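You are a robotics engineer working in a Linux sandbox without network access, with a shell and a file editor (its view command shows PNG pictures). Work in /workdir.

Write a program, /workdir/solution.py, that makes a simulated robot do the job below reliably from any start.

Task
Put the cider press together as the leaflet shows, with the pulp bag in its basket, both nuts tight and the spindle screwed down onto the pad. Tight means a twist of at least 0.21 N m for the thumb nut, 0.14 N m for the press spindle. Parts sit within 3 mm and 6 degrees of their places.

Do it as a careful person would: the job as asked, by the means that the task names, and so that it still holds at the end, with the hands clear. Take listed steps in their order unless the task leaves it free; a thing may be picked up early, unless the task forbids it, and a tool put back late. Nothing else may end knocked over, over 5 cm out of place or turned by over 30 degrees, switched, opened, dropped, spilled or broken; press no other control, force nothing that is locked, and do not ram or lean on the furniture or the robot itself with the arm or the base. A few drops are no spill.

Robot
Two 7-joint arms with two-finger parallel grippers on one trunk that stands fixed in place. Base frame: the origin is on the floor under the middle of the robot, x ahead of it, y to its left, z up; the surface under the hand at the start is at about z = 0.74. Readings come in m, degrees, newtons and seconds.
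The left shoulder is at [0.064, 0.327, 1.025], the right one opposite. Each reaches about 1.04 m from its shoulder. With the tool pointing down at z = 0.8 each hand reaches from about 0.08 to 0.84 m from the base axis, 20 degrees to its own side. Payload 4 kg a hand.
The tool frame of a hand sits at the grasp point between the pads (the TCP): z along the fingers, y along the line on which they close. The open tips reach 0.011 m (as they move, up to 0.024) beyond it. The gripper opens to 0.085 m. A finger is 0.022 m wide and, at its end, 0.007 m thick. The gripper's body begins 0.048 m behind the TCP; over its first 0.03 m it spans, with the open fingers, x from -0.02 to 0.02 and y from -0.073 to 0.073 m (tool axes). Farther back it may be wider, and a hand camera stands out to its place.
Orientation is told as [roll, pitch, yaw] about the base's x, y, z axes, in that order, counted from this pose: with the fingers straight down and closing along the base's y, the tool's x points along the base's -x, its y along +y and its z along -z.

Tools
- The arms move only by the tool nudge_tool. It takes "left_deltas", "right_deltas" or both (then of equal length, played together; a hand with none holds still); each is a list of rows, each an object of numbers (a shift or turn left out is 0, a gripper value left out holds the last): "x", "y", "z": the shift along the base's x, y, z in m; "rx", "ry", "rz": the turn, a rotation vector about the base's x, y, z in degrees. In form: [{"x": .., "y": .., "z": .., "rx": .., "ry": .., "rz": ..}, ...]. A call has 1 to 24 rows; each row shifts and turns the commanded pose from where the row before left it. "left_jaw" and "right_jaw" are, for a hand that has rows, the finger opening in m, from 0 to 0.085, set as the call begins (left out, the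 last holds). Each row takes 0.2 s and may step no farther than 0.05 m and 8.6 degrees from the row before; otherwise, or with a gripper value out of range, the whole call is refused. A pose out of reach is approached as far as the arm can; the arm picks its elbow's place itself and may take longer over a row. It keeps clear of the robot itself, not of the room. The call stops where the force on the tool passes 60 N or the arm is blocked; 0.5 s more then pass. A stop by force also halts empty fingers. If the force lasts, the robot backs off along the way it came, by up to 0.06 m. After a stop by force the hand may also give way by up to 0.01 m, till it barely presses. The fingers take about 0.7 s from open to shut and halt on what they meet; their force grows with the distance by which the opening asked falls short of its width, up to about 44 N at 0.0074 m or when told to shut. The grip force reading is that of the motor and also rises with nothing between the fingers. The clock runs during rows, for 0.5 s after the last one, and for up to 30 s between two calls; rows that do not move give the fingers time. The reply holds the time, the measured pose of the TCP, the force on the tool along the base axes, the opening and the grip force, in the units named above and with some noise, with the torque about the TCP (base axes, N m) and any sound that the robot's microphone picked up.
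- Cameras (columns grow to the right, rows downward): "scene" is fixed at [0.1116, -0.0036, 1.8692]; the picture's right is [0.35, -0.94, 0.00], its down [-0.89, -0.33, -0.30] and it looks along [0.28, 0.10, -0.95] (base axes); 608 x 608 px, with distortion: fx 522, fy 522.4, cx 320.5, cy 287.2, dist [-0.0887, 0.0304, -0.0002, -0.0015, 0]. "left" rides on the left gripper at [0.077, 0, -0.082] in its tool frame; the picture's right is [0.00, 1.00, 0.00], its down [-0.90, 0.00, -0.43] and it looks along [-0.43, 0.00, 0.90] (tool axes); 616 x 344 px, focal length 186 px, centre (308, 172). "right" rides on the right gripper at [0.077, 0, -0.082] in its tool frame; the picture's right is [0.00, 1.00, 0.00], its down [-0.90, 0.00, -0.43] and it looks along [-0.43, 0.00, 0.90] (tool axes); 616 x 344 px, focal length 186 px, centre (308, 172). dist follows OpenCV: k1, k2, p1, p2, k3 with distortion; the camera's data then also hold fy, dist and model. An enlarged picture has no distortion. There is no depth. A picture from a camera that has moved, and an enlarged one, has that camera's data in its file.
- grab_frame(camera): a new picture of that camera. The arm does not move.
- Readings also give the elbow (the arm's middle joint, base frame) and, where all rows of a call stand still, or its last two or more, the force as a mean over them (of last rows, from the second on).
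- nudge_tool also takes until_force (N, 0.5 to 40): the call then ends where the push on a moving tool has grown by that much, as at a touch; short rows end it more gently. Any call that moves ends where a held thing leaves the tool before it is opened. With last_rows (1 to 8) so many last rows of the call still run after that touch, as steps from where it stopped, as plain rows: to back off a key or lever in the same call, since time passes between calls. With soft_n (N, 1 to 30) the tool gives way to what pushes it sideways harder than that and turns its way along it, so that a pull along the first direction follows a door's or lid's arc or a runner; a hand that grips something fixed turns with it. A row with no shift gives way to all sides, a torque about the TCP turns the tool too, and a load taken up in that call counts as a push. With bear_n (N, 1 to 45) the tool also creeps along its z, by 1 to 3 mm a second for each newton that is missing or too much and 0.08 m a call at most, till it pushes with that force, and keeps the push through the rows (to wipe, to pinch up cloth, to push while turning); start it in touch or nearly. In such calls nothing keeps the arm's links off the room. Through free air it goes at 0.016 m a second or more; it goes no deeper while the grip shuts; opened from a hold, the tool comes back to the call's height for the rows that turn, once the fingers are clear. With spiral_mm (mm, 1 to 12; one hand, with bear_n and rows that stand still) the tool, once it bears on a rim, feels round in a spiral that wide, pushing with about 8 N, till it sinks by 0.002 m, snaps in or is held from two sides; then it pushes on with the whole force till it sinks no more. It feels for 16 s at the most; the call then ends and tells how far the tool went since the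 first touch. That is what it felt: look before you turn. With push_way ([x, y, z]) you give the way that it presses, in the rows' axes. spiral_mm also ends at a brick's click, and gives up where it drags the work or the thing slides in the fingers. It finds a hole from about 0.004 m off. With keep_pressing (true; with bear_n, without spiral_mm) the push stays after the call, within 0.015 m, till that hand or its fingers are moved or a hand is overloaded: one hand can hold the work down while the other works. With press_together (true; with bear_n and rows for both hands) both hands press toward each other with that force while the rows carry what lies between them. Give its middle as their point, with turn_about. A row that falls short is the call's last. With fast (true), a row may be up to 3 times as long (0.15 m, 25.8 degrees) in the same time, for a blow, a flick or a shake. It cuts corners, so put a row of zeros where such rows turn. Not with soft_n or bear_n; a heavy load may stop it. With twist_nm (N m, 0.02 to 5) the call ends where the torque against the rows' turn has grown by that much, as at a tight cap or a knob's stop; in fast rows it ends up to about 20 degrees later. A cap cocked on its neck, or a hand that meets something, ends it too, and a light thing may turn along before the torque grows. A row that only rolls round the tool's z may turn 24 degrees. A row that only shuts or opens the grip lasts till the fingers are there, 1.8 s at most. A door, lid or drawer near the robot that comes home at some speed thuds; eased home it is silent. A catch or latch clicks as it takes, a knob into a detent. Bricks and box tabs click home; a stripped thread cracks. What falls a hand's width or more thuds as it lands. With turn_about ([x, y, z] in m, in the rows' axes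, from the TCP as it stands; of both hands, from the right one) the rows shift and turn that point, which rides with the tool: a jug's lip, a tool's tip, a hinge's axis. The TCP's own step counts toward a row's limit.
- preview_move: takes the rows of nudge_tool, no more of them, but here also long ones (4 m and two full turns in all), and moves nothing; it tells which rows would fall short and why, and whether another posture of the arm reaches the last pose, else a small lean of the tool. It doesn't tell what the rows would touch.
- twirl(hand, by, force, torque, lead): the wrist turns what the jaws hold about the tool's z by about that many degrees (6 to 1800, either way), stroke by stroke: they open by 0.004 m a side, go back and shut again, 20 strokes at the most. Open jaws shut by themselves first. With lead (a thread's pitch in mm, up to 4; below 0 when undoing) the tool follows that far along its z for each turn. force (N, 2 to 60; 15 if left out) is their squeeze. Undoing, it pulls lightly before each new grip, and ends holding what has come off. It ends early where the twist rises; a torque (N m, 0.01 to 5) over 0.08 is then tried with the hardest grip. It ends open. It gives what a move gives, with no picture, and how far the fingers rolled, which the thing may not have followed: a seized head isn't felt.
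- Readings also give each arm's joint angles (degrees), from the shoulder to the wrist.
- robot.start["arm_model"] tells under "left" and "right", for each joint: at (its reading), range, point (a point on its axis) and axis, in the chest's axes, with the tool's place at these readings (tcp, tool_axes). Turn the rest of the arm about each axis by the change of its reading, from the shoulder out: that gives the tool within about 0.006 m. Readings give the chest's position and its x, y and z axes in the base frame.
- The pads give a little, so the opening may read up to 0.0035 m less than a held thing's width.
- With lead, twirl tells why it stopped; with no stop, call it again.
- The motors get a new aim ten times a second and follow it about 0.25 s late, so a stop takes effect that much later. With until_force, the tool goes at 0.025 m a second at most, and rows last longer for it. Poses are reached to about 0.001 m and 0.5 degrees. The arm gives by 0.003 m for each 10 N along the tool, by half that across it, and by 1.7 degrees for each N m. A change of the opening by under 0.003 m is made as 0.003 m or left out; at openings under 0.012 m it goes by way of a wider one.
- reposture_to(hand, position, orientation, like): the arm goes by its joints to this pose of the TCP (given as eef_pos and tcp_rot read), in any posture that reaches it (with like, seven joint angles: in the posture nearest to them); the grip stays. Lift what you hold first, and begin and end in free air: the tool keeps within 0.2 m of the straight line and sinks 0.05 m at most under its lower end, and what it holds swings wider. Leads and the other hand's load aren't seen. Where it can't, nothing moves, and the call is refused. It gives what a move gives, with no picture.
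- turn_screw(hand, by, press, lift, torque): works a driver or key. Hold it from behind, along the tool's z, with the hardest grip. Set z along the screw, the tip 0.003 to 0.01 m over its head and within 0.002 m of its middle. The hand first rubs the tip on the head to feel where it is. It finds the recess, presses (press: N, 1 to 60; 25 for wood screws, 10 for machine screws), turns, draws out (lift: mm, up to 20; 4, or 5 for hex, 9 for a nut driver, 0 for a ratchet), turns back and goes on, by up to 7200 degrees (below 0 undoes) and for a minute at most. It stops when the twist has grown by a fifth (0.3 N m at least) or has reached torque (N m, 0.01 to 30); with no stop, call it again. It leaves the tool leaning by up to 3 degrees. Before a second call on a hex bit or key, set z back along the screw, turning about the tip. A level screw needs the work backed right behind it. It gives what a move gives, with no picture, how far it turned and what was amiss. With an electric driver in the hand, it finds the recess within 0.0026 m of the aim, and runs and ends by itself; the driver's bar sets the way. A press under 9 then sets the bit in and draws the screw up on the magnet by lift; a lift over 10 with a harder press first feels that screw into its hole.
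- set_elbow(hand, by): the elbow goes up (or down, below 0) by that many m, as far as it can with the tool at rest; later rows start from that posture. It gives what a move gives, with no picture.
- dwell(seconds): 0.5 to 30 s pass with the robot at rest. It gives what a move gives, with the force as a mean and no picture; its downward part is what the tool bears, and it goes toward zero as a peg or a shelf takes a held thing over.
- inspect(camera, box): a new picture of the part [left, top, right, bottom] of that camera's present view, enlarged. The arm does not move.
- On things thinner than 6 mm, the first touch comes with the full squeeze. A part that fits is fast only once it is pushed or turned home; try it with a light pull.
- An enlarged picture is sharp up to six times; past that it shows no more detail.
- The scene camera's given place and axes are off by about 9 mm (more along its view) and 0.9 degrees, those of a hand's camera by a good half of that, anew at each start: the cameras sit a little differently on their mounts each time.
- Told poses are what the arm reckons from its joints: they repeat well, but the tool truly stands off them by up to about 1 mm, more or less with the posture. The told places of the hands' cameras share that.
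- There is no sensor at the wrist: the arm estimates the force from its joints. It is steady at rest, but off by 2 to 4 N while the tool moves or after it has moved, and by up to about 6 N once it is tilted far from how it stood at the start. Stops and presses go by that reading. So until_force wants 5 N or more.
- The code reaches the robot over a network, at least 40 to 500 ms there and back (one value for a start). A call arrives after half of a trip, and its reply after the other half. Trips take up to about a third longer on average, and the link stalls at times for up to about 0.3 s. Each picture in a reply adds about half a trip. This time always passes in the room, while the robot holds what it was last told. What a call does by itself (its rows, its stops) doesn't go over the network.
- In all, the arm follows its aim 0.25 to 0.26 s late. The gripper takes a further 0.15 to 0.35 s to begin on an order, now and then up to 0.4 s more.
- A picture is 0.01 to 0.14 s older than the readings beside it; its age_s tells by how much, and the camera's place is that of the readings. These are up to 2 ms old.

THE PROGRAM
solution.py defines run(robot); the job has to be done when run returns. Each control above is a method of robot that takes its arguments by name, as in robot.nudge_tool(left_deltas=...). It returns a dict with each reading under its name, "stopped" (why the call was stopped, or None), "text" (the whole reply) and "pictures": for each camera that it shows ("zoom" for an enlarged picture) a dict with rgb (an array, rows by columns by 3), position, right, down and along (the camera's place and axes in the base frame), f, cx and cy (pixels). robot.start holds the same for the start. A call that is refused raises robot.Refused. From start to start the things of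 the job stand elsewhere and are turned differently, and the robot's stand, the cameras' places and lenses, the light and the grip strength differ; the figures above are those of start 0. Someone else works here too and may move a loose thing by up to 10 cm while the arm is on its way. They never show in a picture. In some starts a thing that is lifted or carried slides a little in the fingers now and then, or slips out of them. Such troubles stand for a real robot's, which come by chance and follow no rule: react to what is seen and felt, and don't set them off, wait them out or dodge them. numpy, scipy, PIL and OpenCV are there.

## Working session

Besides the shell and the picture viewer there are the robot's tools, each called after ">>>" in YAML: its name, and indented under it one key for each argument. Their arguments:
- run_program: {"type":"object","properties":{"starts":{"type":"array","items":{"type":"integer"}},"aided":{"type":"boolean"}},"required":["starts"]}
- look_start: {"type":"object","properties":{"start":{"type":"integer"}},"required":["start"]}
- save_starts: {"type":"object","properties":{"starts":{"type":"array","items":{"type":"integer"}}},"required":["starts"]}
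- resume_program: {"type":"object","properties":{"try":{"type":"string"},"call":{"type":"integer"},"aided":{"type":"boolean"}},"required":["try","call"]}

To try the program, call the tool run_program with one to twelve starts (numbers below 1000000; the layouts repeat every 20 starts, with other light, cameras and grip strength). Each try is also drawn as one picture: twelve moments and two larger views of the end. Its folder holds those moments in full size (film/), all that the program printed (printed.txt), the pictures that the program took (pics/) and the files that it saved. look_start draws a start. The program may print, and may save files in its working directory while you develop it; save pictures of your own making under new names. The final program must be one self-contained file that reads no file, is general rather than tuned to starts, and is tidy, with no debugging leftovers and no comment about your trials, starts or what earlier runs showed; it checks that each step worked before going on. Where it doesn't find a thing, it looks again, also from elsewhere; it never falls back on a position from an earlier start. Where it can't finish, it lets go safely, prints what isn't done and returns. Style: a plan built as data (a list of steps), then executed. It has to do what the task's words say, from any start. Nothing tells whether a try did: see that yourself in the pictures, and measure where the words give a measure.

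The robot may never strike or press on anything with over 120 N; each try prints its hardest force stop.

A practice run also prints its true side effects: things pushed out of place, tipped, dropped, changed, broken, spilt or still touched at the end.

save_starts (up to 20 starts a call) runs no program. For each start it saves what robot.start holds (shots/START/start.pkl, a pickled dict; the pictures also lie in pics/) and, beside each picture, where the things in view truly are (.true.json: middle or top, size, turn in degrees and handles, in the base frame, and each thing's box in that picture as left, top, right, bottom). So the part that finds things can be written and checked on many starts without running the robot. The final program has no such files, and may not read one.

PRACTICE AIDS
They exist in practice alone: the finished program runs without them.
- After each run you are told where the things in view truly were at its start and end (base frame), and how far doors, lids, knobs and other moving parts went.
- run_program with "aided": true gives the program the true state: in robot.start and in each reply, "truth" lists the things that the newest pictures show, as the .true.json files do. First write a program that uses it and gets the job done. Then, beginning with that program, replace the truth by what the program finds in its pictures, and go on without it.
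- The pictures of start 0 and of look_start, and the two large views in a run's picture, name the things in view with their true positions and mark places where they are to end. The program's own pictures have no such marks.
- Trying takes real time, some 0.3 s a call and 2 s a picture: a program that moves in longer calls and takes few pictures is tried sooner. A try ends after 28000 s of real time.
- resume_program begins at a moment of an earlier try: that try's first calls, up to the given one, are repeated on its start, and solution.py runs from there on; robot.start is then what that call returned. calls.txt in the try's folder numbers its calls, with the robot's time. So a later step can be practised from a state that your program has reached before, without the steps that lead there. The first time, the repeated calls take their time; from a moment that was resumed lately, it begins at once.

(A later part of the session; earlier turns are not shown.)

```bash
cd /workdir && cat src/a_geom.py src/b_parts.py src/z_main.py; cat build.py
```

```text
"""Puts the cider press together with two arms and their hand cameras.

Every part has a mesh. The hand cameras are calibrated against the finger pads and the press base, the parts are
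found by their paint and edges, and each pose is refined by laying the mesh's outline on the pictures. PLAN, at the
end of the file, lists the steps. Each step checks its result by sight or touch, and after a setback the robot
looks again and repeats it. Poses are 4 x 4 matrices in the base frame; units are m and degrees unless mm are named.
"""
import contextlib
import copy
import dataclasses
import functools
import itertools
import math

import cv2
import numpy as np
from scipy.ndimage import maximum_filter1d
from scipy.spatial.transform import Rotation

# ---------------------------------------------------------------- geometry

TABLE = 0.74
FLOORS = (TABLE, TABLE + 0.027)         # the table and the top of the rack
UP = np.array([0.0, 0.0, 1.0])
TOOL_DOWN = np.diag([-1.0, 1.0, -1.0])


def turn(vector):
    """Rotation matrix of a rotation vector in degrees."""
    return Rotation.from_rotvec(np.asarray(vector, float), degrees=True).as_matrix()


def rotvec(matrix):
    return Rotation.from_matrix(matrix).as_rotvec(degrees=True)


def wrap(angle, period=360.0):
    """The angle brought within half a period of zero."""
    return (angle + period / 2) % period - period / 2


def unit(vector):
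    return vector / np.linalg.norm(vector, axis=-1, keepdims=True).clip(1e-12)


def frame(position=(0, 0, 0), rotation=None, yaw=0.0):
    """A pose as a 4 x 4 matrix."""
    pose = np.eye(4)
    pose[:3, :3] = turn([0, 0, yaw]) @ (np.eye(3) if rotation is None else rotation)
    pose[:3, 3] = position
    return pose


def inverse(pose):
    return frame(-pose[:3, :3].T @ pose[:3, 3], pose[:3, :3].T)


def apply(pose, points):
    """Points of a pose's own frame, told in the frame that the pose is in."""
    return np.asarray(points, float) @ pose[:3, :3].T + pose[:3, 3]


def shifted(pose, shift):
    return frame(pose[:3, 3] + shift, pose[:3, :3])


def raised(pose, height):
    return shifted(pose, UP * height)


def at_height(pose, z):
    return raised(pose, z - pose[2, 3])


def yaw_of(pose):
    """Heading of the pose's y axis, counted from the base's y."""
    return math.degrees(math.atan2(-pose[0, 1], pose[1, 1]))


def lean_of(pose):
    """Angle between the pose's z axis and the vertical line."""
    return math.degrees(math.acos(min(1.0, abs(pose[2, 2]))))


def level(pose):
    """Whether a pose is upright or upside down."""
    return abs(pose[2, 2]) > 0.9


def upright(pose):
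    return pose[2, 2] > 0.9


def apart(a, b):
    """Level distance between two poses."""
    return float(np.linalg.norm(a[:2, 3] - b[:2, 3]))


def lathe(profile, sides=32, at=(0, 0), flats=False):
    """Faces of a turned shape; the profile (radius, z in mm) runs anticlockwise."""
    angles = np.arange(sides + 1) * 2 * math.pi / sides
    grow = 1 / math.cos(math.pi / sides) if flats else 1.0
    rings = [np.c_[at[0] + grow * r * np.cos(angles), at[1] + grow * r * np.sin(angles),
                   np.full(sides + 1, z)] / 1000 for r, z in profile]
    return [np.array([a[k], a[k + 1], b[k + 1], b[k]])
            for a, b in zip(rings, rings[1:]) for k in range(sides)]


def rod(radius, low, high, sides=20, at=(0, 0)):
    return lathe([(0, low), (radius, low), (radius, high), (0, high)], sides, at)


def prism(outline, low, high):
    """Faces of an upright prism on a convex anticlockwise outline (mm)."""
    bottom, top = (np.c_[np.array(outline, float), np.full(len(outline), z)] / 1000 for z in (low, high))
    walls = [np.array([bottom[k - 1], bottom[k], top[k], top[k - 1]]) for k in range(len(outline))]
    return walls + [top, bottom[::-1]]


def box(x, y, z):
    return prism([(x[0], y[0]), (x[1], y[0]), (x[1], y[1]), (x[0], y[1])], *z)


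def moved(faces, pose):
    return [apply(pose, face) for face in faces]


class Shape:
    """A mesh: its triangles hide things, its creases and outlines are matched to pictures.

    Blank faces hide things but have no edges of their own; lines are edges that are only drawn on it.
    """

    def __init__(self, faces, blank=(), lines=(), behind_fingers=True):
        self.behind_fingers = behind_fingers
        edges, triangles = {}, []
        for face, traced in [(f, True) for f in faces] + [(f, False) for f in blank]:
            normal = np.cross(face - face[0], np.roll(face, -1, 0) - face[0]).sum(0)
            if np.linalg.norm(normal) < 1e-10:
                continue
            triangles += [face[[0, k, k + 1]] for k in range(1, len(face) - 1)]
            keys = [tuple(np.rint(p * 1e5).astype(int)) for p in face]
            for a, b in zip(keys, keys[1:] + keys[:1]):
                if traced and a != b:
                    edges.setdefault((min(a, b), max(a, b)), []).append(unit(normal))
        self.triangles = np.array(triangles)
        ends = [np.array(key) / 1e5 for key in edges] + [np.array(line) for line, _ in lines]
        normals = [(n[0], n[-1]) for n in edges.values()] + [(n, n) for _, n in lines]
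        self.ends = np.array(ends).reshape(-1, 2, 3)
        self.normals = np.array(normals, float).reshape(-1, 2, 3)
        self.crease = (self.normals[:, 0] * self.normals[:, 1]).sum(1) < 0.8
        self.crease |= np.array([len(n) == 1 for n in edges.values()] + [True] * len(lines), bool)
        points = self.triangles.reshape(-1, 3)
        self.low, self.high = points.min(0), points.max(0)

    def dots(self, spacing):
        """Points all over the surface."""
        count = math.ceil(np.linalg.norm(self.triangles - np.roll(self.triangles, 1, 1), axis=2).max() / spacing)
        shares = np.array([(a, b, count - a - b) for a in range(count + 1) for b in range(count + 1 - a)]) / count
        points = np.einsum("sk,tki->sti", shares, self.triangles).reshape(-1, 3)
        points = np.concatenate([self.triangles.reshape(-1, 3), points])
        return points[np.unique(np.floor(points / spacing), axis=0, return_index=True)[1]]

    def corners(self):
        """The corners of the box round it."""
        return np.array(list(itertools.product(*zip(self.low, self.high))))

# ---------------------------------------------------------------- shapes of the parts (mm, z from the underside)

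POST = 118.3                            # from the middle of the base to a post
RACK_SLOTS = [frame([x, y, 0.006]) for y in (-0.0225, 0.0225) for x in (-0.099, -0.033, 0.033, 0.099)]


def loop(points):
    """Lines drawn round a level outline."""
    points = np.asarray(points, float) / 1000
    return [((points[k - 1], points[k]), UP) for k in range(len(points))]


def circle(radius, z, at=(0, 0)):
    angles = np.radians(np.arange(0, 360, 15))
    return loop(np.c_[at[0] + radius * np.cos(angles), at[1] + radius * np.sin(angles), np.full(len(angles), z)])


def rectangle(x, y, z):
    return loop([(x[0], y[0], z), (x[1], y[0], z), (x[1], y[1], z), (x[0], y[1], z)])


def base_shape():
    """A round tray with an octagonal boss, a spout toward -y and two posts that end in studs."""
    floor, rim, arm = 36, 50, 29
    wall = lathe([(89, floor), (92, rim), (88, rim), (84, floor)], 24)
    wall = [face for face in wall if not (face[:, 1].mean() < 0 and abs(face[:, 0].mean()) < 0.015)]
    faces = lathe([(44.5, 39), (43.2, 42), (0, 42)], 8, flats=True)
    blank = wall + rod(89, floor - 6, floor, 24) + box((-15, 15), (-114, -85), (floor - 4, rim - 0.5))
    lines = [(ends, normal) for ends, normal in circle(92, rim) + circle(88, rim) if ends[0][1] + ends[1][1] > -0.172]
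    for side in (-1, 1):
        faces += lathe([(7, arm), (7, 157), (4, 157), (4, 181), (3, 182), (0, 182)], 16, (side * POST, 0))
        blank += box(sorted((side * 85, side * 134)), (-15, 15), (arm - 8, arm))
        lines += rectangle((side * 96, side * 134), (-15, 15), arm)[1:]
        lines += loop([(side * 14.5, -92, rim), (side * 14.5, -114, rim)])[1:]
    return Shape(faces, blank, lines)


def ring_shape():
    lines = [(apply(frame(yaw=22.5 + 45 * k), ends), normal)
             for k in range(8) for ends, normal in rectangle((48, 60), (-18, 18), 24)]
    return Shape(lathe([(45.5, 0), (62.5, 0), (62.5, 24), (45.5, 24), (45.5, 0)], 8, flats=True), lines=lines)


def pockets_shape():
    pocket = box((49, 59), (-17, 17), (0, 24))
    return Shape([face for k in range(8) for face in moved(pocket, frame(yaw=22.5 + 45 * k))])


def hoop_shape():
    outside = lathe([(65.5, 0), (62.5, 6), (62.5, 21), (49.6, 21), (49.6, 18)], 8, flats=True)
    return Shape(outside, lathe([(49.6, 18), (59.5, 18), (59.5, 6), (65.5, 0)], 8, flats=True))


def stave_shape():
    sections = [(15.65, 3.65, 0), (16.5, 4.5, 1.3), (16.5, 4.5, 90.7), (15.65, 3.65, 92)]
    rings = [np.array([(-x, -y, z), (x, -y, z), (x, y, z), (-x, y, z)]) / 1000 for x, y, z in sections]
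    walls = [np.array([a[k - 1], a[k], b[k], b[k - 1]]) for a, b in zip(rings, rings[1:]) for k in range(4)]
    return Shape(walls + [rings[-1], rings[0][::-1]])


def bag_shape():
    body, knot = lathe([(37.3, 0), (40.3, 8), (40.3, 54), (33.3, 63)], 24), lathe([(7, 71), (10.8, 88), (0, 88)], 16)
    return Shape(body + knot, lathe([(33.3, 63), (7, 63), (7, 71)], 24))


def plate_shape():
    return Shape(lathe([(16.8, 0), (45.5, 0), (46.5, 1), (46.5, 12), (25.2, 12), (25.2, 30.2), (16.8, 30.2),
                        (16.8, 0)]))


def pad_shape():
    return Shape(lathe([(0, 0), (16, 0), (16, 6.7), (22, 6.7), (22, 15.6), (0, 15.6)]), lines=circle(7.4, 15.6))


def beam_shape():
    half = [(30, -17), (134, -12), (134, 12), (30, 17)]
    lines = circle(13, 16) + circle(6.3, 16) + circle(4.7, 16, (POST, 0)) + circle(4.7, 16, (-POST, 0))
    return Shape(prism(half + [(-x, -y) for x, y in half], 0, 16), lines=lines)


def nut_shape():
    return Shape(lathe([(4.4, 0), (8.6, 0), (8.6, 4.2), (14.7, 4.2), (14.7, 14), (4.4, 14), (4.4, 0)], 24))


def spindle_shape():
    screw = lathe([(0, 0), (4.8, 0), (5.8, 1), (5.8, 64), (12.3, 64), (12.3, 84), (11.3, 85), (0, 85)], 20)
    return Shape(screw + moved(rod(4, -40, 40, 14), frame([0, 0, 0.075], turn([0, 90, 0]))))


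def studs_shape(xs, low, top):
    return Shape([face for x in xs for face in lathe([(4, low), (4, top - 1), (3, top), (0, top)], 16, (x, 0))])


def rack_shape():
    """A block with eight slots and a square hole."""
    lines = rectangle((-6.6, 6.6), (65.4, 78.6), 27)
    for slot in RACK_SLOTS:
        lines += [(apply(slot, ends), normal) for ends, normal in rectangle((-16.8, 16.8), (-4.8, 4.8), 21)]
    return Shape(box((-135.5, 135.5), (-47, 92), (0, 27)), lines=lines)


def leaflet_shape():
    """A sloping sheet, ruled into panels."""
    slope = frame(rotation=turn([0, -60, 0]))
    rules = [((8, y, 0), (272, y, 0)) for y in range(-200, 201, 100)]
    rules += [((x, -200, 0), (x, 200, 0)) for x in range(96, 273, 88)]
    lines = [ends for ends, _ in rectangle((0, 320), (-210, 210), 0)[1:]] + list(np.array(rules) / 1000)
    strips = [box((x, x + 10), (-210, 210), (-1, 0))[4] for x in range(0, 320, 10)]
    return Shape([], moved(strips, slope), [(apply(slope, ends), slope[:3, 2]) for ends in lines])


def apple_shape(height):
    return Shape(lathe([(0, 0), (25, 3), (39, 22), (41, 42), (35, height - 17), (18, height - 4), (0, height)], 16))


# ---------------------------------------------------------------- shapes of a hand (mm, in the tool's frame)

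def reach_of_tips(opening):
    """How far the finger tips stand beyond the TCP at this opening (both in m)."""
    return math.sqrt(0.0575 ** 2 - (opening / 2 - 0.0055) ** 2) - 0.0332


def mirrored(half_width, y, z):
    """Faces of a box on one finger and of its like on the other."""
    return [face for side in (-1, 1) for face in box((-half_width, half_width), sorted(side * np.array(y)), z)]


def pads_shape(opening):
    gap, tip = 500 * opening, 1000 * reach_of_tips(opening)
    return Shape(mirrored(11, (gap, gap + 7.2), (tip - 37.5, tip - 1.5)), behind_fingers=False)


@functools.lru_cache(None)
def gripper_shape(opening):
    """The gripper as it hides things from its camera, a little larger than it is."""
    gap, tip = 500 * opening, 1000 * reach_of_tips(opening)
    return Shape([], box((-22, 22), (-40, 40), (-120, -48))
                 + mirrored(12, (gap - 0.7, gap + 8.5), (tip - 39, tip))
                 + mirrored(9, (gap + 6, gap + 16), (tip - 45, tip - 4))
                 + mirrored(21, (gap, gap + 22), (tip - 60, tip - 36))
                 + mirrored(21, (gap, 75), (-80, tip - 52)))


@functools.lru_cache(None)
def hand_dots(opening):
    """Points on the fingers' ends, and on the rest of the hand with its wrist and camera."""
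    gap, tip = 500 * opening, 1000 * reach_of_tips(opening)
    ends = mirrored(11, (gap, gap + 7.5), (tip - 38, tip)) + mirrored(8, (gap + 7, gap + 13), (tip - 38, tip - 9))
    links = (mirrored(20, (gap, gap + 22), (tip - 55, tip - 38)) + mirrored(20, (gap, gap + 32), (tip - 70, tip - 47))
             + mirrored(20, (gap, 62 + gap / 4), (-95, tip - 70)))
    body = box((-21, 21), (-42, 42), (-78, -48)) + rod(46, -300, -78, 12) + box((40, 112), (-24, 24), (-125, -68))
    return Shape([], ends).dots(0.004), Shape([], body + links).dots(0.012)


# ---------------------------------------------------------------- kinds of things

@dataclasses.dataclass
class Grip:
    """A way to take a thing between the fingers (mm, in the thing's frame)."""
    point: tuple
    across: np.ndarray                  # the line on which the fingers close
    width: float
    opening: float                      # on the way to it and from it
    depth: float                        # how far the fingers reach down past the point
    pitches: tuple = (0, 8, -8, 16, -16, 24, -24, 36, -36)
    turned: bool = False                # whether the thing is round there
    aside: float = 0                    # how far the middle of the pads is from the point

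    def likes(self):
        """The same grip with the edges or the very ends of the fingers, for where there is little room."""
        pitches = tuple(0.8 * pitch for pitch in self.pitches)
        return [dataclasses.replace(self, pitches=pitches, depth=depth, aside=aside)
                for depth in (self.depth, 0.6 * self.depth) for aside in (0, 7, -7)]


@dataclasses.dataclass(eq=False)
class Rest:
    """A way in which a thing may stand or lie, and how it is then taken."""
    pose: np.ndarray
    grips: list


@dataclasses.dataclass(eq=False)
class Kind:
    """A sort of thing: what it looks like, how it may lie on the table and how it is taken."""
    name: str
    shape: Shape
    period: float                       # the turn after which it looks the same; 0 if it is round
    cues: tuple                         # weights of paint and of edges in the search for it
    paint: tuple = None                 # hue, its spread and the saturation; None for dark grey
    painted: Shape = None               # the portion that has the paint, if it is not the whole
    sought: Shape = None                # the portion by which it is sought, if it is not the whole
    sure: float = 0.5                   # the share of its outline that has to match the pictures
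    vague: float = 8                    # how far off (mm) the first guess at its place may be
    grip: Grip = None                   # for when it is upright; None for what is never taken
    upsets: tuple = ()                  # its other rests, first that on its side
    play: tuple = (1.5, 0.3, 2, 0, 0, 0)    # how it may shift (mm) and turn (degrees) between the fingers

    def dots(self):
        return self.shape.dots(0.012)

    def rests(self):
        return [Rest(np.eye(4), [self.grip]), *self.upsets]

    def rest_at(self, pose):
        """The rest that a pose is nearest to."""
        up = pose[2, :3]
        return min(self.rests, key=lambda rest: abs(rest.pose[2, 2] - up[2]) - abs(rest.pose[2, :2] @ up[:2]) / 2)

    def turns(self):
        """The turns about its axis that leave it the same."""
        return [frame(yaw=yaw) for yaw in np.arange(0, 360, self.period or 15)]


X_AXIS, Y_AXIS, Z_AXIS = np.eye(3)
FLAT = turn([0, 0, 22.5]) @ X_AXIS      # the direction of an octagon's first flat
ON_SIDE, OVER = turn([90, 0, 0]), turn([0, 180, 0])
SLANTS = (45, -45, 52, -52, 38, -38, 58, -58)
GREEN = (148, 42, 0.26)
LOOSE = (1, 0.5, 2, 1, 2, 0.5)


def turning_grips(point, width, opening, depth):
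    """A slanting grip, with which a thing can be given a quarter turn, and a straight one to carry it elsewhere."""
    return [Grip(point, X_AXIS, width, opening, depth, pitches, True) for pitches in (SLANTS, Grip.pitches)]


def disc_upsets(low, high, width, opening):
    """A disc whose rim lies between these heights: on its side, and upside down."""
    by_rim = turning_grips((0, 0, (low + high) / 2), width, opening, 9.5)
    by_faces = Grip((0, 0, high / 2), Z_AXIS, high, high + 12, 5)
    return [Rest(frame([0, high / 2000, width / 2000], ON_SIDE), [*by_rim, by_faces]),
            Rest(frame(UP * high / 1000, OVER), by_rim)]


def stave_upset(roll, across, width, height):
    """A stave that lies on one of its long sides."""
    grips = [Grip((0, 0, 70), across, width, width + 15, 8, SLANTS)]
    grips += [Grip((0, 0, z), across, width, width + gap, 8) for gap in (15, 8) for z in (46, 78, 14)]
    return Rest(frame([0, 0.046, height / 2000], ON_SIDE @ turn([0, 0, roll])), grips)


def spindle_upset():
    """A spindle that lies on its tip and its head; it is taken by the screw or by the bar."""
    grips = [Grip((0, 0, 35), X_AXIS, 11.6, 24, 10, SLANTS, turned=True)]
    grips += [Grip((0, 0, z), X_AXIS, 11.6, 22, 10, turned=True) for z in (48, 30, 14)]
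    grips += [Grip((x, 0, 75), Z_AXIS, 8, 20, 10) for x in (28, -28)]
    return Rest(frame([0, 0.074, 0.0056], turn([84.1, 0, 0])), grips)


BASE = Kind("press base", base_shape(), 360, cues=(0.75, 0.75), paint=GREEN, sure=0.4)
RACK = Kind("rack", rack_shape(), 360, cues=(0.7, 0.7), paint=(10, 15, 0.35))
LEAFLET = Kind("leaflet", leaflet_shape(), 360, cues=(0, 1.7), sought=Shape(box((0, 5), (-210, 210), (0, 4))), sure=0.3)
APPLE = Kind("apple", apple_shape(130), 0, cues=(1.5, 0), paint=(28, 30, 0.5), sought=apple_shape(80))
RING = Kind("pocket ring", ring_shape(), 45, cues=(2, 1), painted=pockets_shape(), sure=0.38,
            grip=Grip(54 * FLAT + 24 * UP, FLAT, 17, 32, 15.5), play=LOOSE)
STAVE = Kind("stave", stave_shape(), 180, cues=(0.8, 0.8), paint=(38, 12, 0.35),
             grip=Grip((0, 0, 92), Y_AXIS, 9, 22, 28), play=(0, 0.3, 2, 0, 0, 0),
             upsets=[stave_upset(0, X_AXIS, 33, 9), stave_upset(90, Y_AXIS, 9, 33)])
HOOP = Kind("top hoop", hoop_shape(), 45, cues=(0, 2), grip=Grip(56 * FLAT + 21 * UP, FLAT, 13, 28, 11), play=LOOSE)
BAG = Kind("pulp bag", bag_shape(), 0, cues=(1, 1), paint=(39, 12, 0.16), vague=28,
           grip=Grip((0, 0, 88), Y_AXIS, 20, 38, 20),
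           upsets=[Rest(frame([0, 0.044, 0.041], ON_SIDE), turning_grips((0, 0, 80), 20, 38, 12))])
PLATE = Kind("pressing plate", plate_shape(), 0, cues=(0.67, 0.67), paint=(28, 9, 0.33),
             grip=Grip((0, 0, 30), Y_AXIS, 50, 62, 15.5),
             upsets=[Rest(frame([0, 0.015, 0.0465], ON_SIDE), turning_grips((0, 0, 24), 50, 62, 10)),
                     Rest(frame([0, 0, 0.0302], OVER), turning_grips((31.6, 0, 0), 29.7, 40, 10))])
PAD = Kind("pressure pad", pad_shape(), 0, cues=(0.62, 0.62), paint=GREEN,
           grip=Grip((0, 0, 16), Y_AXIS, 44, 58, 7.5), upsets=disc_upsets(6.7, 15.6, 44, 58))
BEAM = Kind("cross beam", beam_shape(), 180, cues=(0.67, 0.67), paint=GREEN,
            grip=Grip((0, 0, 16), Y_AXIS, 34, 50, 14), play=LOOSE)
NUT = Kind("thumb nut", nut_shape(), 0, cues=(0.52, 0.52), paint=(50, 12, 0.6), sure=0.45,
           grip=Grip((0, 0, 14), Y_AXIS, 28.6, 44, 12), upsets=disc_upsets(4.2, 14, 28.6, 44))
SPINDLE = Kind("spindle", spindle_shape(), 180, cues=(1, 1), paint=GREEN, painted=Shape(rod(12.3, 64, 85)),
               grip=Grip((0, 0, 85), turn([0, 0, 29]) @ Y_AXIS, 24.6, 42, 17), play=(1, 0.5, 2, 1, 2, 3),
               upsets=[spindle_upset()])



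def run(robot):
    """Carry out the plan; where a step cannot be done, let go safely and tell what is left."""
    job = Job(robot)
    for done, step in enumerate(PLAN):
        try:
            job.perform(step)
        except Exception as reason:
            print(f"Stopped: {reason}. Not done: " + "; ".join(step.text for step in PLAN[done:]))
            return job.give_up()
    print("The press is put together.")
#!/usr/bin/env python3
"""build.py [final] | [last=K] [resume=runs/xxx:K] [extra=file]"""
import sys,glob,pickle,zlib,base64
a=dict(x.split('=') if '=' in x else (x,1) for x in sys.argv[1:])
s='\n'.join(open(f).read() for f in sorted(glob.glob('/workdir/src/[a-z]_*.py')))
if 'final' not in a:
    s+=open('/workdir/dbg.py').read()
    if 'last' in a: s+=f"\nLAST={a['last']}\n"
    if 'skip' in a: s+='\nSKIP=True\n'
    if 'resume' in a:
        d,k=a['resume'].split(':'); sn=pickle.load(open(d+'/log.pkl','rb'))['snaps'][int(k)]
        if 'call' in a: sn['n']=int(a['call']); sn['sync']=True
        if 'fallen' in a:
            P=[p for p in pickle.load(open(d+'/log.pkl','rb'))['pics'] if p['n']<=sn['n']][-1]
            sn['things']=[(t[0],p[1],None,None,0) if t[0]==a['fallen'].replace('_',' ') and abs(t[1]-p[1])[:3,3].max()>0.03 else (t[0],p[1],*t[2:]) for t,p in zip(sn['things'],P['things'])]
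        s+=f"\nRESUME={base64.b64encode(zlib.compress(pickle.dumps(sn)))!r}\n"; print('resume at call',sn['n'])
    if 'extra' in a: s+=open(a['extra']).read()
open('/workdir/solution.py','w').write(s); compile(s,'solution.py','exec')
```

```bash
cd /workdir && sed -n 268,360p src/f_work.py
```

```text
                hold = inverse(tool) @ thing.pose
                lands[key] = any(True for _ in self.landings(arm, thing, place, hold, grip.opening / 1000))
            if lands[key] and arm.reaches([raised(tool, 0.06), tool]):
                return Grasp(arm, grip, tool, place)
        return None

    def direct_grasp(self, thing, place):
        """A grasp that brings a thing to its place, or that stands it up; None if there is none."""
        arms = self.nearest_arms(thing)
        ways = [(arm, place) for arm in arms] + [(arms[0], stage) for stage in self.stand_ups(thing, arms[0])]
        return next(filter(None, (self.grasp_for(arm, thing, stage) for arm, stage in ways)), None)

    def staged_grasp(self, thing, place):
        """A grasp that moves a thing to where there is a direct one; None if there is none."""
        arms = [arm for arm in self.nearest_arms(thing) if any(self.approaches(arm, thing))]
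        grasps = (self.grasp_for(arm, thing, stage) for arm in arms for stage in self.stages(thing, place, arm))
        return next(filter(None, grasps), None)

    def choose(self, thing, place):
        """A direct grasp if there is room for a firm one, else a staged one."""
        ways = (self.staged_grasp, self.direct_grasp) if thing.cramped else (self.direct_grasp, self.staged_grasp)
        grasp = next(filter(None, (way(thing, place) for way in ways)), None)
        if grasp is None:
            raise Awkward(thing)
        return grasp

    def among_parts(self, point):
        """Whether a point is over that part of the table where things were found."""
        return cv2.pointPolygonTest(self.outline, tuple(point[:2]), False) > 0

    def spots(self, thing, rest, arm, yaws=YAWS):
        """Poses of a rest in the roomiest parts of the table, turned by these yaws."""
        room = self.scene.room(thing)
        points = np.array(list(filter(self.among_parts, room.grid.points(0)[::10, ::10].reshape(-1, 3))))
        rest = shifted(rest.pose, UP * TABLE - middle_of(thing.kind, rest.pose) * [1, 1, 0])
        radius = np.linalg.norm(apply(rest, thing.kind.dots)[:, :2], axis=1).max()
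        points = points[room.grid.read(room.free, points) > radius + 0.02]
        for _ in range(6):
            if not len(points):
                return
            stretch = np.abs(np.linalg.norm(points[:, :2] - arm.shoulder[:2], axis=1) - 0.42)
            way = np.abs(points[:, 1] - thing.pose[1, 3])
            point = points[np.argmax(room.grid.read(room.free, points).clip(0, 0.13) - 0.3 * stretch - 0.05 * way)]
            points = points[np.linalg.norm(points - point, axis=1) > 0.1]
            yield from (frame(point, yaw=yaw) @ rest for yaw in yaws)

    def stand_ups(self, thing, arm):
        """Places where a thing can be stood up, or laid on its side if it is upside down."""
        kind = thing.kind
        if upright(thing.pose) and not thing.held:
            return []
        if kind is SPINDLE:
            return [RACK_HOLE]
        if thing.pose[2, 2] < -0.9:
            return [on_table(kind, pose) for pose in self.spots(thing, kind.upsets[0], arm)]
        return [on_table(kind, pose, True) for pose in self.spots(thing, kind.rests[0], arm, (0,))]

    def stages(self, thing, place, arm):
        """Places on the table from which a thing could be taken better."""
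        yaws = YAWS if thing.kind.period == 180 or not level(thing.pose) else (0,)
        for pose in self.spots(thing, thing.kind.rest_at(thing.pose), arm, yaws):
            thing.held = True
            better = self.direct_grasp(Thing(thing.kind, pose), place)
            thing.held = False
            if better:
                yield on_table(thing.kind, pose)

    def ways_out(self, thing):
        """Level directions in which a thing can slide away from its neighbours; first the new, roomy and sideways."""
        room, dots = self.scene.room(thing), apply(thing.pose, thing.kind.dots)
        middle, ways = dots.mean(0), {}
        for way in (turn([0, 0, heading]) @ X_AXIS for heading in range(0, 360, 15)):
            sunk = [np.mean(dots[:, 2] + 0.003 < room.grid.read(room.tight, dots + way * s)) for s in STROKE]
            if max(sunk) <= sunk[0] + 0.02 and (self.among_parts(middle + way * STROKE[-1]) or way[0] > 0):
                cost = sum(way @ other > 0.7 for other in thing.drags) + 0.05 * abs(way @ thing.pose[:3, 2])
                ways[cost - room.grid.read(room.free, dots + way * STROKE[-1]).mean()] = way
        return [ways[cost] for cost in sorted(ways)]

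    def drags(self, thing):
        """Arms, with strokes that begin with the shut fingers on top of a thing and lead along such a way."""
        room, top = self.scene.room(thing), self.scene.room().tight
        dots = apply(thing.pose, thing.kind.shape.dots(0.006))
        points = [dot for dot in dots if dot[2] > room.grid.read(top, dot) - 0.003]
        points = sorted(points, key=lambda point: math.dist(point[:2], dots.mean(0)[:2]))[:30:6]
        for way, point, pitch, yaw in itertools.product(self.ways_out(thing), points, (0, 20, -20, 40, -40), YAWS):
            tool = tool_pose(point, yaw, pitch)
            lowest = apply(tool, [math.copysign(0.011, -tool[2, 0]) * bool(pitch), 0, reach_of_tips(0)])
            stroke = [shifted(tool, point - lowest + way * s) for s in STROKE]
            if all(room.admits(raised(pose, -0.004), 0.0) for pose in stroke):
                yield from ((arm, stroke) for arm in self.nearest_arms(thing)
                            if arm.reaches([arm.above(stroke[0], 0.0), *stroke]))

    # ------------------------------------------------------------ handling
```

```bash
cd /workdir && cat src/e_arm.py
```

```text
# ---------------------------------------------------------------- arms

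FIRM_TWIST = 0.3                        # N m, well above what the task calls tight


class Setback(Exception):
    """A step did not go as it should; it may be tried again."""
    cost = 1.0                          # how much of a step's patience it uses up


class Missing(Setback):
    """A thing has to be looked for again."""
    complaint = "is not where it should be"

    def __init__(self, thing):
        super().__init__(f"the {thing.kind.name} {self.complaint}")
        self.thing = thing


class Dropped(Missing):
    complaint, cost = "slipped out of the fingers", 0.4


class Awkward(Missing):
    complaint, cost = "cannot be taken as it lies", 0.6


def tool_pose(position, yaw, pitch=0.0):
    """The tool pointing down, its fingers swung away from its camera by pitch, then turned by yaw."""
    return frame(position, turn([0, -pitch, 0]) @ TOOL_DOWN, yaw)


def drawn_back(tool):
    """Where a hand goes after letting go, before it rises: one that leans far must back away."""
    return shifted(tool, -0.04 * unit(tool[:3, 2] * [1, 1, 0.3])) if lean_of(tool) > 30 else tool


def swung(tool, axis, yaws):
    """A tool pose turned by these angles about the vertical through another pose."""
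    return [frame(axis[:3, 3], yaw=yaw) @ frame(-axis[:3, 3]) @ tool for yaw in yaws]


def spin_of(start, goal):
    """The turn about the vertical from one pose to another."""
    change = Rotation.from_matrix(goal[:3, :3] @ start[:3, :3].T).as_quat()
    return wrap(2 * math.degrees(math.atan2(change[2], change[3])))


def between(start, goal, laps=0, step=0.04, angle=8.0):
    """Poses from start to goal on a straight line, with so many extra turns about the vertical."""
    spin = spin_of(start, goal) + 360 * laps
    swing = rotvec(turn([0, 0, -spin]) @ goal[:3, :3] @ start[:3, :3].T)
    shift = goal[:3, 3] - start[:3, 3]
    count = max(1, math.ceil(np.linalg.norm(shift) / step), math.ceil(math.hypot(spin, *swing) / angle))
    return [frame(start[:3, 3] + shift * s, turn(swing * s) @ start[:3, :3], spin * s)
            for s in np.arange(1, count + 1) / count]


class Linkage:
    """The joints of one arm."""

    def __init__(self, model, chest):
        self.zero, self.limits = np.array(model["at"]), np.array(model["range"]) + [2, -2]
        self.limits[3, 0] = 12          # with a straight elbow the arm follows a path badly
        self.limits[4] = -130, 130      # beyond this the wrist has flipped over
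        self.easy = self.limits + np.outer((5, 5, 5, 2, 60, 3, 20), (1, -1))
        self.easy[5, 0] = -30           # bent back farther, the wrist tends to flip on its way out
        self.points = apply(chest, model["point"])
        self.axes = unit(np.array(model["axis"]) @ chest[:3, :3].T)
        self.tool = chest @ frame(model["tcp"], Rotation.from_matrix(np.array(model["tool_axes"]).T).as_matrix())
        self.wrist = apply(inverse(self.tool), self.points[5])
        bent = [self.forward(np.r_[self.zero[:3], elbow, self.zero[4:]])[1] for elbow in self.easy[3, ::-1]]
        self.span = [np.linalg.norm(points[5] - points[1]) for points in bent]

    def spans(self, pose):
        """Whether the wrist of a tool pose is neither too near the shoulder nor too far from it."""
        return self.span[0] < np.linalg.norm(apply(pose, self.wrist) - self.points[1]) < self.span[1]

    def forward(self, joints):
        """Tool pose, and the joints' points and axes."""
        chain, points, axes = np.eye(4), [], []
        for point, axis, spin in zip(self.points, self.axes, turn(self.axes * (joints - self.zero)[:, None])):
            points.append(apply(chain, point))
            axes.append(chain[:3, :3] @ axis)
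            chain = chain @ frame(point - spin @ point, spin)
        return chain @ self.tool, np.array(points), np.array(axes)

    def solve(self, goal, joints, swivel=None, rounds=12):
        """Joints near the given ones that reach the goal, or None; swivel sets the third joint."""
        joints = np.array(joints, float)
        for _ in range(rounds):
            pose, points, axes = self.forward(joints)
            error = np.r_[goal[:3, 3] - pose[:3, 3], 0.3 * np.radians(rotvec(goal[:3, :3] @ pose[:3, :3].T))]
            jacobian = np.r_[np.cross(axes, pose[:3, 3] - points).T, 0.3 * axes.T]
            if swivel is not None:
                error = np.r_[error, 0.1 * math.radians(swivel - joints[2])]
                jacobian = np.r_[jacobian, 0.1 * np.eye(7)[2:3]]
            if np.linalg.norm(error) < 1e-3:
                return joints
            change = jacobian.T @ np.linalg.solve(jacobian @ jacobian.T + 1e-4 * np.eye(len(error)), error)
            joints += np.degrees(change * min(1.0, 0.5 / np.abs(change).max()))
        return None

    def follows(self, path, joints, limits, room):
        """Whether the arm can go along a path within these limits, its elbow and forearm clear of the room."""
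        for pose in path:
            joints = self.solve(pose, joints)
            if joints is None or (joints < limits[:, 0]).any() or (joints > limits[:, 1]).any():
                return False
            points = self.forward(joints)[1]
            forearm = np.linspace(points[3], points[5], 6)
            if abs(points[3, 1]) > room.fence - 0.08 or room.gap(room.vast, np.eye(4), forearm) < 0.06:
                return False
        return True


class Arm:
    """One arm with its hand and camera."""

    def __init__(self, robot, side, scene):
        self.robot, self.side, self.scene = robot, side, scene
        self.sign = 1 if side == "left" else -1
        start = robot.start
        chest = frame(start["chest position"], np.array(start["chest axes"]).T)
        self.linkage = Linkage(start["arm_model"][side], chest)
        self.shoulder = self.linkage.points[1]
        self.home = tool_pose([0.42, 0.45 * self.sign, 1.08], 90 * self.sign)
        self.home_joints = self.linkage.solve(self.home, [-35, 12, -25, 88, 5, 80, 100], -25, 60)
        self.mount, self.calibrated = np.eye(4), False
        self.offset = start[side + "_eef_pos"] - View(start["pictures"][side], self.mount, 0.085).tool[:3, 3]
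        self.held, self.hold, self.grip, self.held_width = None, None, None, 0.0
        self.note(start)
        self.aim = self.pose

    def note(self, reply):
        """Take in the readings of a reply."""
        def reading(name):
            return np.array(reply[f"{self.side}_{name}"])
        rotation = Rotation.from_euler("xyz", reading("tcp_rot"), degrees=True).as_matrix() @ TOOL_DOWN
        self.pose = frame(reading("eef_pos") - self.offset, rotation)
        self.joints, self.opening = reading("joint angles"), float(reading("gripper_width"))
        self.reply = reply
        if self.held:
            self.held.pose = self.pose @ self.hold
            if self.opening < self.held_width - 0.004:
                lost, self.held = self.held, None
                lost.held = False
                self.aim = self.pose
                raise Dropped(lost)

    def error(self, goal):
        """The shift (m) and the turn (degrees) that are missing to a pose."""
        return goal[:3, 3] - self.pose[:3, 3], rotvec(goal[:3, :3] @ self.pose[:3, :3].T)

    def play(self, path, opening=None, **options):
        """Run along these poses; False if the arm was stopped or fell short."""
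        if opening is not None and not self.held:
            options[self.side + "_jaw"] = float(opening)
        for first in range(0, len(path), 24):
            rows = []
            for pose in path[first:first + 24]:
                step = np.r_[pose[:3, 3] - self.aim[:3, 3], rotvec(pose[:3, :3] @ self.aim[:3, :3].T)]
                rows.append(dict(zip(("x", "y", "z", "rx", "ry", "rz"), step.tolist())))
                self.aim = pose
            self.note(self.robot.nudge_tool(**{self.side + "_deltas": rows}, **options))
            shift, spin = self.error(self.aim)
            if self.reply["stopped"] or np.linalg.norm(shift) > 0.012 or np.linalg.norm(spin) > 4:
                self.aim = self.pose
                return False
        return True

    def glide(self, goal, opening=None, step=0.02):
        """Go straight to a pose through free air."""
        if not self.play(between(self.aim, goal, step=step), opening):
            raise Setback(f"the {self.side} arm was held up")

    def settle(self, goal):
        """Take out what is left of the error to a pose."""
        for count in range(4):
            shift, spin = self.error(goal)
            slack = 1 + count / 3
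            if np.linalg.norm(shift * [1, 1, 0.4]) < 0.0004 * slack and np.linalg.norm(spin) < 0.35 * slack:
                return
            self.glide(frame(self.aim[:3, 3] + 0.8 * shift, turn(0.8 * spin) @ self.aim[:3, :3]))

    def feel(self, goal, force=8, step=0.004, **options):
        """Go straight toward a pose until something is touched; True if something was."""
        return not self.play(between(self.aim, goal, step=step), until_force=force, **options)

    def jaws(self, opening):
        """Open or shut the fingers while the hand stays."""
        self.play([self.aim], opening)

    def twirl(self, thread):
        """Turn what stands between the fingers down its thread, two turns at the most; True if it resists."""
        self.note(self.robot.twirl(hand=self.side, by=720, force=15, torque=thread.torque, lead=thread.pitch))
        self.aim = self.pose
        return bool(self.reply["stopped"])

    def twist(self, angle):
        """Turn the hand slowly, by this angle at the most; True if it meets a firm twist."""
        self.play([self.aim @ frame(yaw=yaw) for yaw in range(2, angle + 1, 2)], twist_nm=FIRM_TWIST)
        return "torque grew" in (self.reply["stopped"] or "")

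    def wrench(self):
        """Turn what stands between the fingers a little with the hardest grip; True if it resists."""
        self.jaws(0.0)
        return self.twist(48)

    def crank(self):
        """Go down beside a spindle's bar and push it round with open fingers; True if it resists."""
        top = self.aim
        for yaw in (0, -75):
            self.glide(top @ frame(yaw=yaw), 0.052)
            if not self.feel(raised(self.aim, -0.016)):
                resisted = self.twist(192)
                clear = self.aim @ frame(yaw=-10)
                self.play(between(self.aim, clear))     # ends early where the bar springs off a finger
                self.glide(clear)
                return resisted
            self.glide(at_height(self.aim, top[2, 3]))
        return False

    def dots(self, opening):
        """Points on the hand and on what it holds."""
        load = [apply(self.hold, self.held.kind.dots)] if self.held else []
        return np.concatenate([*hand_dots(round(opening, 3)), *load])

    def route(self, goal, opening=0.0):
        """A path to a pose over all that is in the way, or None; what the hand holds is kept low."""
        start, room = self.aim, self.scene.room()
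        dots = self.dots(self.opening if self.held else max(self.opening, opening))
        ends = np.array([start[2, 3], goal[2, 3]])
        wrist = self.joints[6] + self.wrist_turn(start, goal)
        for laps in (n for n in (0, 1, -1) if abs(wrist - 360 * self.sign * n) < 200):
            across = [start, *between(start, goal, laps, 0.03)]
            least = maximum_filter1d([room.least_height(pose, dots) for pose in across], 3)
            least[[0, -1]] = np.maximum(least[[0, -1]], ends)
            slopes = 0.035 * np.abs(np.arange(len(across)) - np.arange(len(across))[:, None])
            floors = [ends.min(), np.linspace(*ends, len(across)), ends.max() + 0.05, ends.max() + 0.12]
            for floor in floors if self.held else floors[1:] + floors[:1]:
                heights = (np.maximum(least, floor) - slopes).max(1)
                over = [at_height(pose, z) for pose, z in zip(across, heights)]
                path = (between(start, over[0], step=0.025) * bool(heights[0] > ends[0]) + over[1:]
                        + between(over[-1], goal, step=0.025) * bool(heights[-1] > ends[1]))
                if self.linkage.follows(path, self.joints, self.linkage.limits, room):
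                    return path
        return None

    def wrist_turn(self, start, goal):
        """About how far the last joint turns on the short way from one pose to another."""
        return self.sign * (wrap(self.bearing(goal) - self.bearing(start)) - spin_of(start, goal))

    def wrist_at(self, pose):
        """About where the last joint stands at a pose."""
        return wrap(self.home_joints[6] + self.wrist_turn(self.home, pose))

    def reaches(self, path):
        """Whether the arm can follow these poses in its usual posture, with room to spare."""
        if not all(map(self.linkage.spans, path)):
            return False
        laps = round(((self.home_joints[6] - self.wrist_at(path[0])) * self.sign - spin_of(self.home, path[0])) / 360)
        joints = self.home_joints
        for pose in between(self.home, path[0], laps, 0.15, 30):
            joints = self.linkage.solve(pose, joints)
            if joints is None:
                return False
        return self.linkage.follows(path, joints, self.linkage.easy, self.scene.room())

    def bearing(self, pose):
        """The direction from the shoulder to a pose."""
        return math.degrees(math.atan2(*(pose[:3, 3] - self.shoulder)[1::-1]))

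    def travel(self, goal, opening=None):
        """Go to a pose, clear of the things on the table."""
        self.tuck_in()
        path = self.route(goal, opening or 0.0)
        if path is None:
            self.go_home()
            path = self.route(goal, opening or 0.0)
        if path is None:
            raise Setback(f"the {self.side} arm finds no way")
        if not self.play(path, opening):
            raise Setback(f"the {self.side} arm was held up")

    def rise(self, least=0.0):
        """Lift the hand straight up, clear of what is round it."""
        self.play(between(self.aim, self.above(raised(self.aim, least)), step=0.015))
        if np.linalg.norm(self.error(self.aim)[0]) > 0.0013:
            self.aim = self.pose

    def above(self, pose, opening=None):
        """A pose, raised till the hand is well clear there."""
        return self.scene.room().above(pose, self.dots(self.opening if opening is None else opening))

    def tuck_in(self):
        """Swing the elbow up if it has strayed far out to the side."""
        for _ in range(3):
            if abs(self.reply[self.side + "_elbow"][1]) > self.scene.fence - 0.08:
                self.note(self.robot.set_elbow(hand=self.side, by=0.07))

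    def go_home(self):
        """Go aside, and into the usual posture."""
        self.tuck_in()
        lifted = at_height(self.aim, max(self.aim[2, 3], self.home[2, 3]))
        self.play(self.route(self.home) or between(self.aim, lifted, step=0.025))
        count = math.ceil((np.abs(self.joints - self.home_joints).max() - 12) / 50)
        for joints in np.linspace(self.joints, self.home_joints, count + 1)[1:]:
            pose = self.linkage.forward(joints)[0]
            position = at_height(pose, max(pose[2, 3], self.home[2, 3]))[:3, 3] + self.offset
            angles = Rotation.from_matrix(pose[:3, :3] @ TOOL_DOWN).as_euler("xyz", degrees=True)
            self.note(self.robot.reposture_to(hand=self.side, position=position.tolist(), orientation=angles.tolist(),
                                              like=joints.tolist()))
            self.aim = self.pose
            if self.reply["stopped"]:
                raise Setback(f"the {self.side} arm was held up")

    def window_on(self, points):
        """The part of the camera's view that holds these points."""
        local = apply(inverse(self.pose @ MOUNT @ self.mount), points)
        pixels = (local[:, :2] / local[:, 2:].clip(0.01) * FOCAL + FULL_VIEW / 2).clip(0, FULL_VIEW)
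        half = FULL_VIEW / 2 * ((np.ptp(pixels, axis=0) + 20) / FULL_VIEW).max().clip(1 / 5, 1)
        middle = ((pixels.min(0) + pixels.max(0)) / 2).clip(half, FULL_VIEW - half)
        return [*(middle - half), *(middle + half)]

    def picture(self, window=(0, 0, *FULL_VIEW)):
        """A picture of a part of the camera's view."""
        reply = self.robot.inspect(camera=self.side, box=[round(edge) for edge in window])
        load = [(self.held.kind.shape, self.hold)] if self.held else []
        return View(reply["pictures"]["zoom"], self.mount, self.opening, load)

    def look_at(self, shape, pose):
        """A close picture of a shape, with room for it to be a little off."""
        corners = apply(pose, shape.corners())
        return self.picture(self.window_on(np.concatenate([corners + shift for shift in (0.005, -0.005)])))

    def face(self, point, distance, yaw, best_pitch=0):
        """Bring the camera to look at a point; False if it cannot get there."""
        for pitch in dict.fromkeys((best_pitch, 0, 12, 24, -12, -24, 36, -36)):
            pose = tool_pose([0, 0, 0], yaw, pitch)
            pose = shifted(pose, point - apply(pose @ MOUNT, turn([12, 0, 0]) @ UP * distance))
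            if self.above(pose, 0.085)[2, 3] <= pose[2, 3] + 0.002 and self.route(pose, 0.085):
                self.travel(pose, 0.085)
                return True
        return False
```

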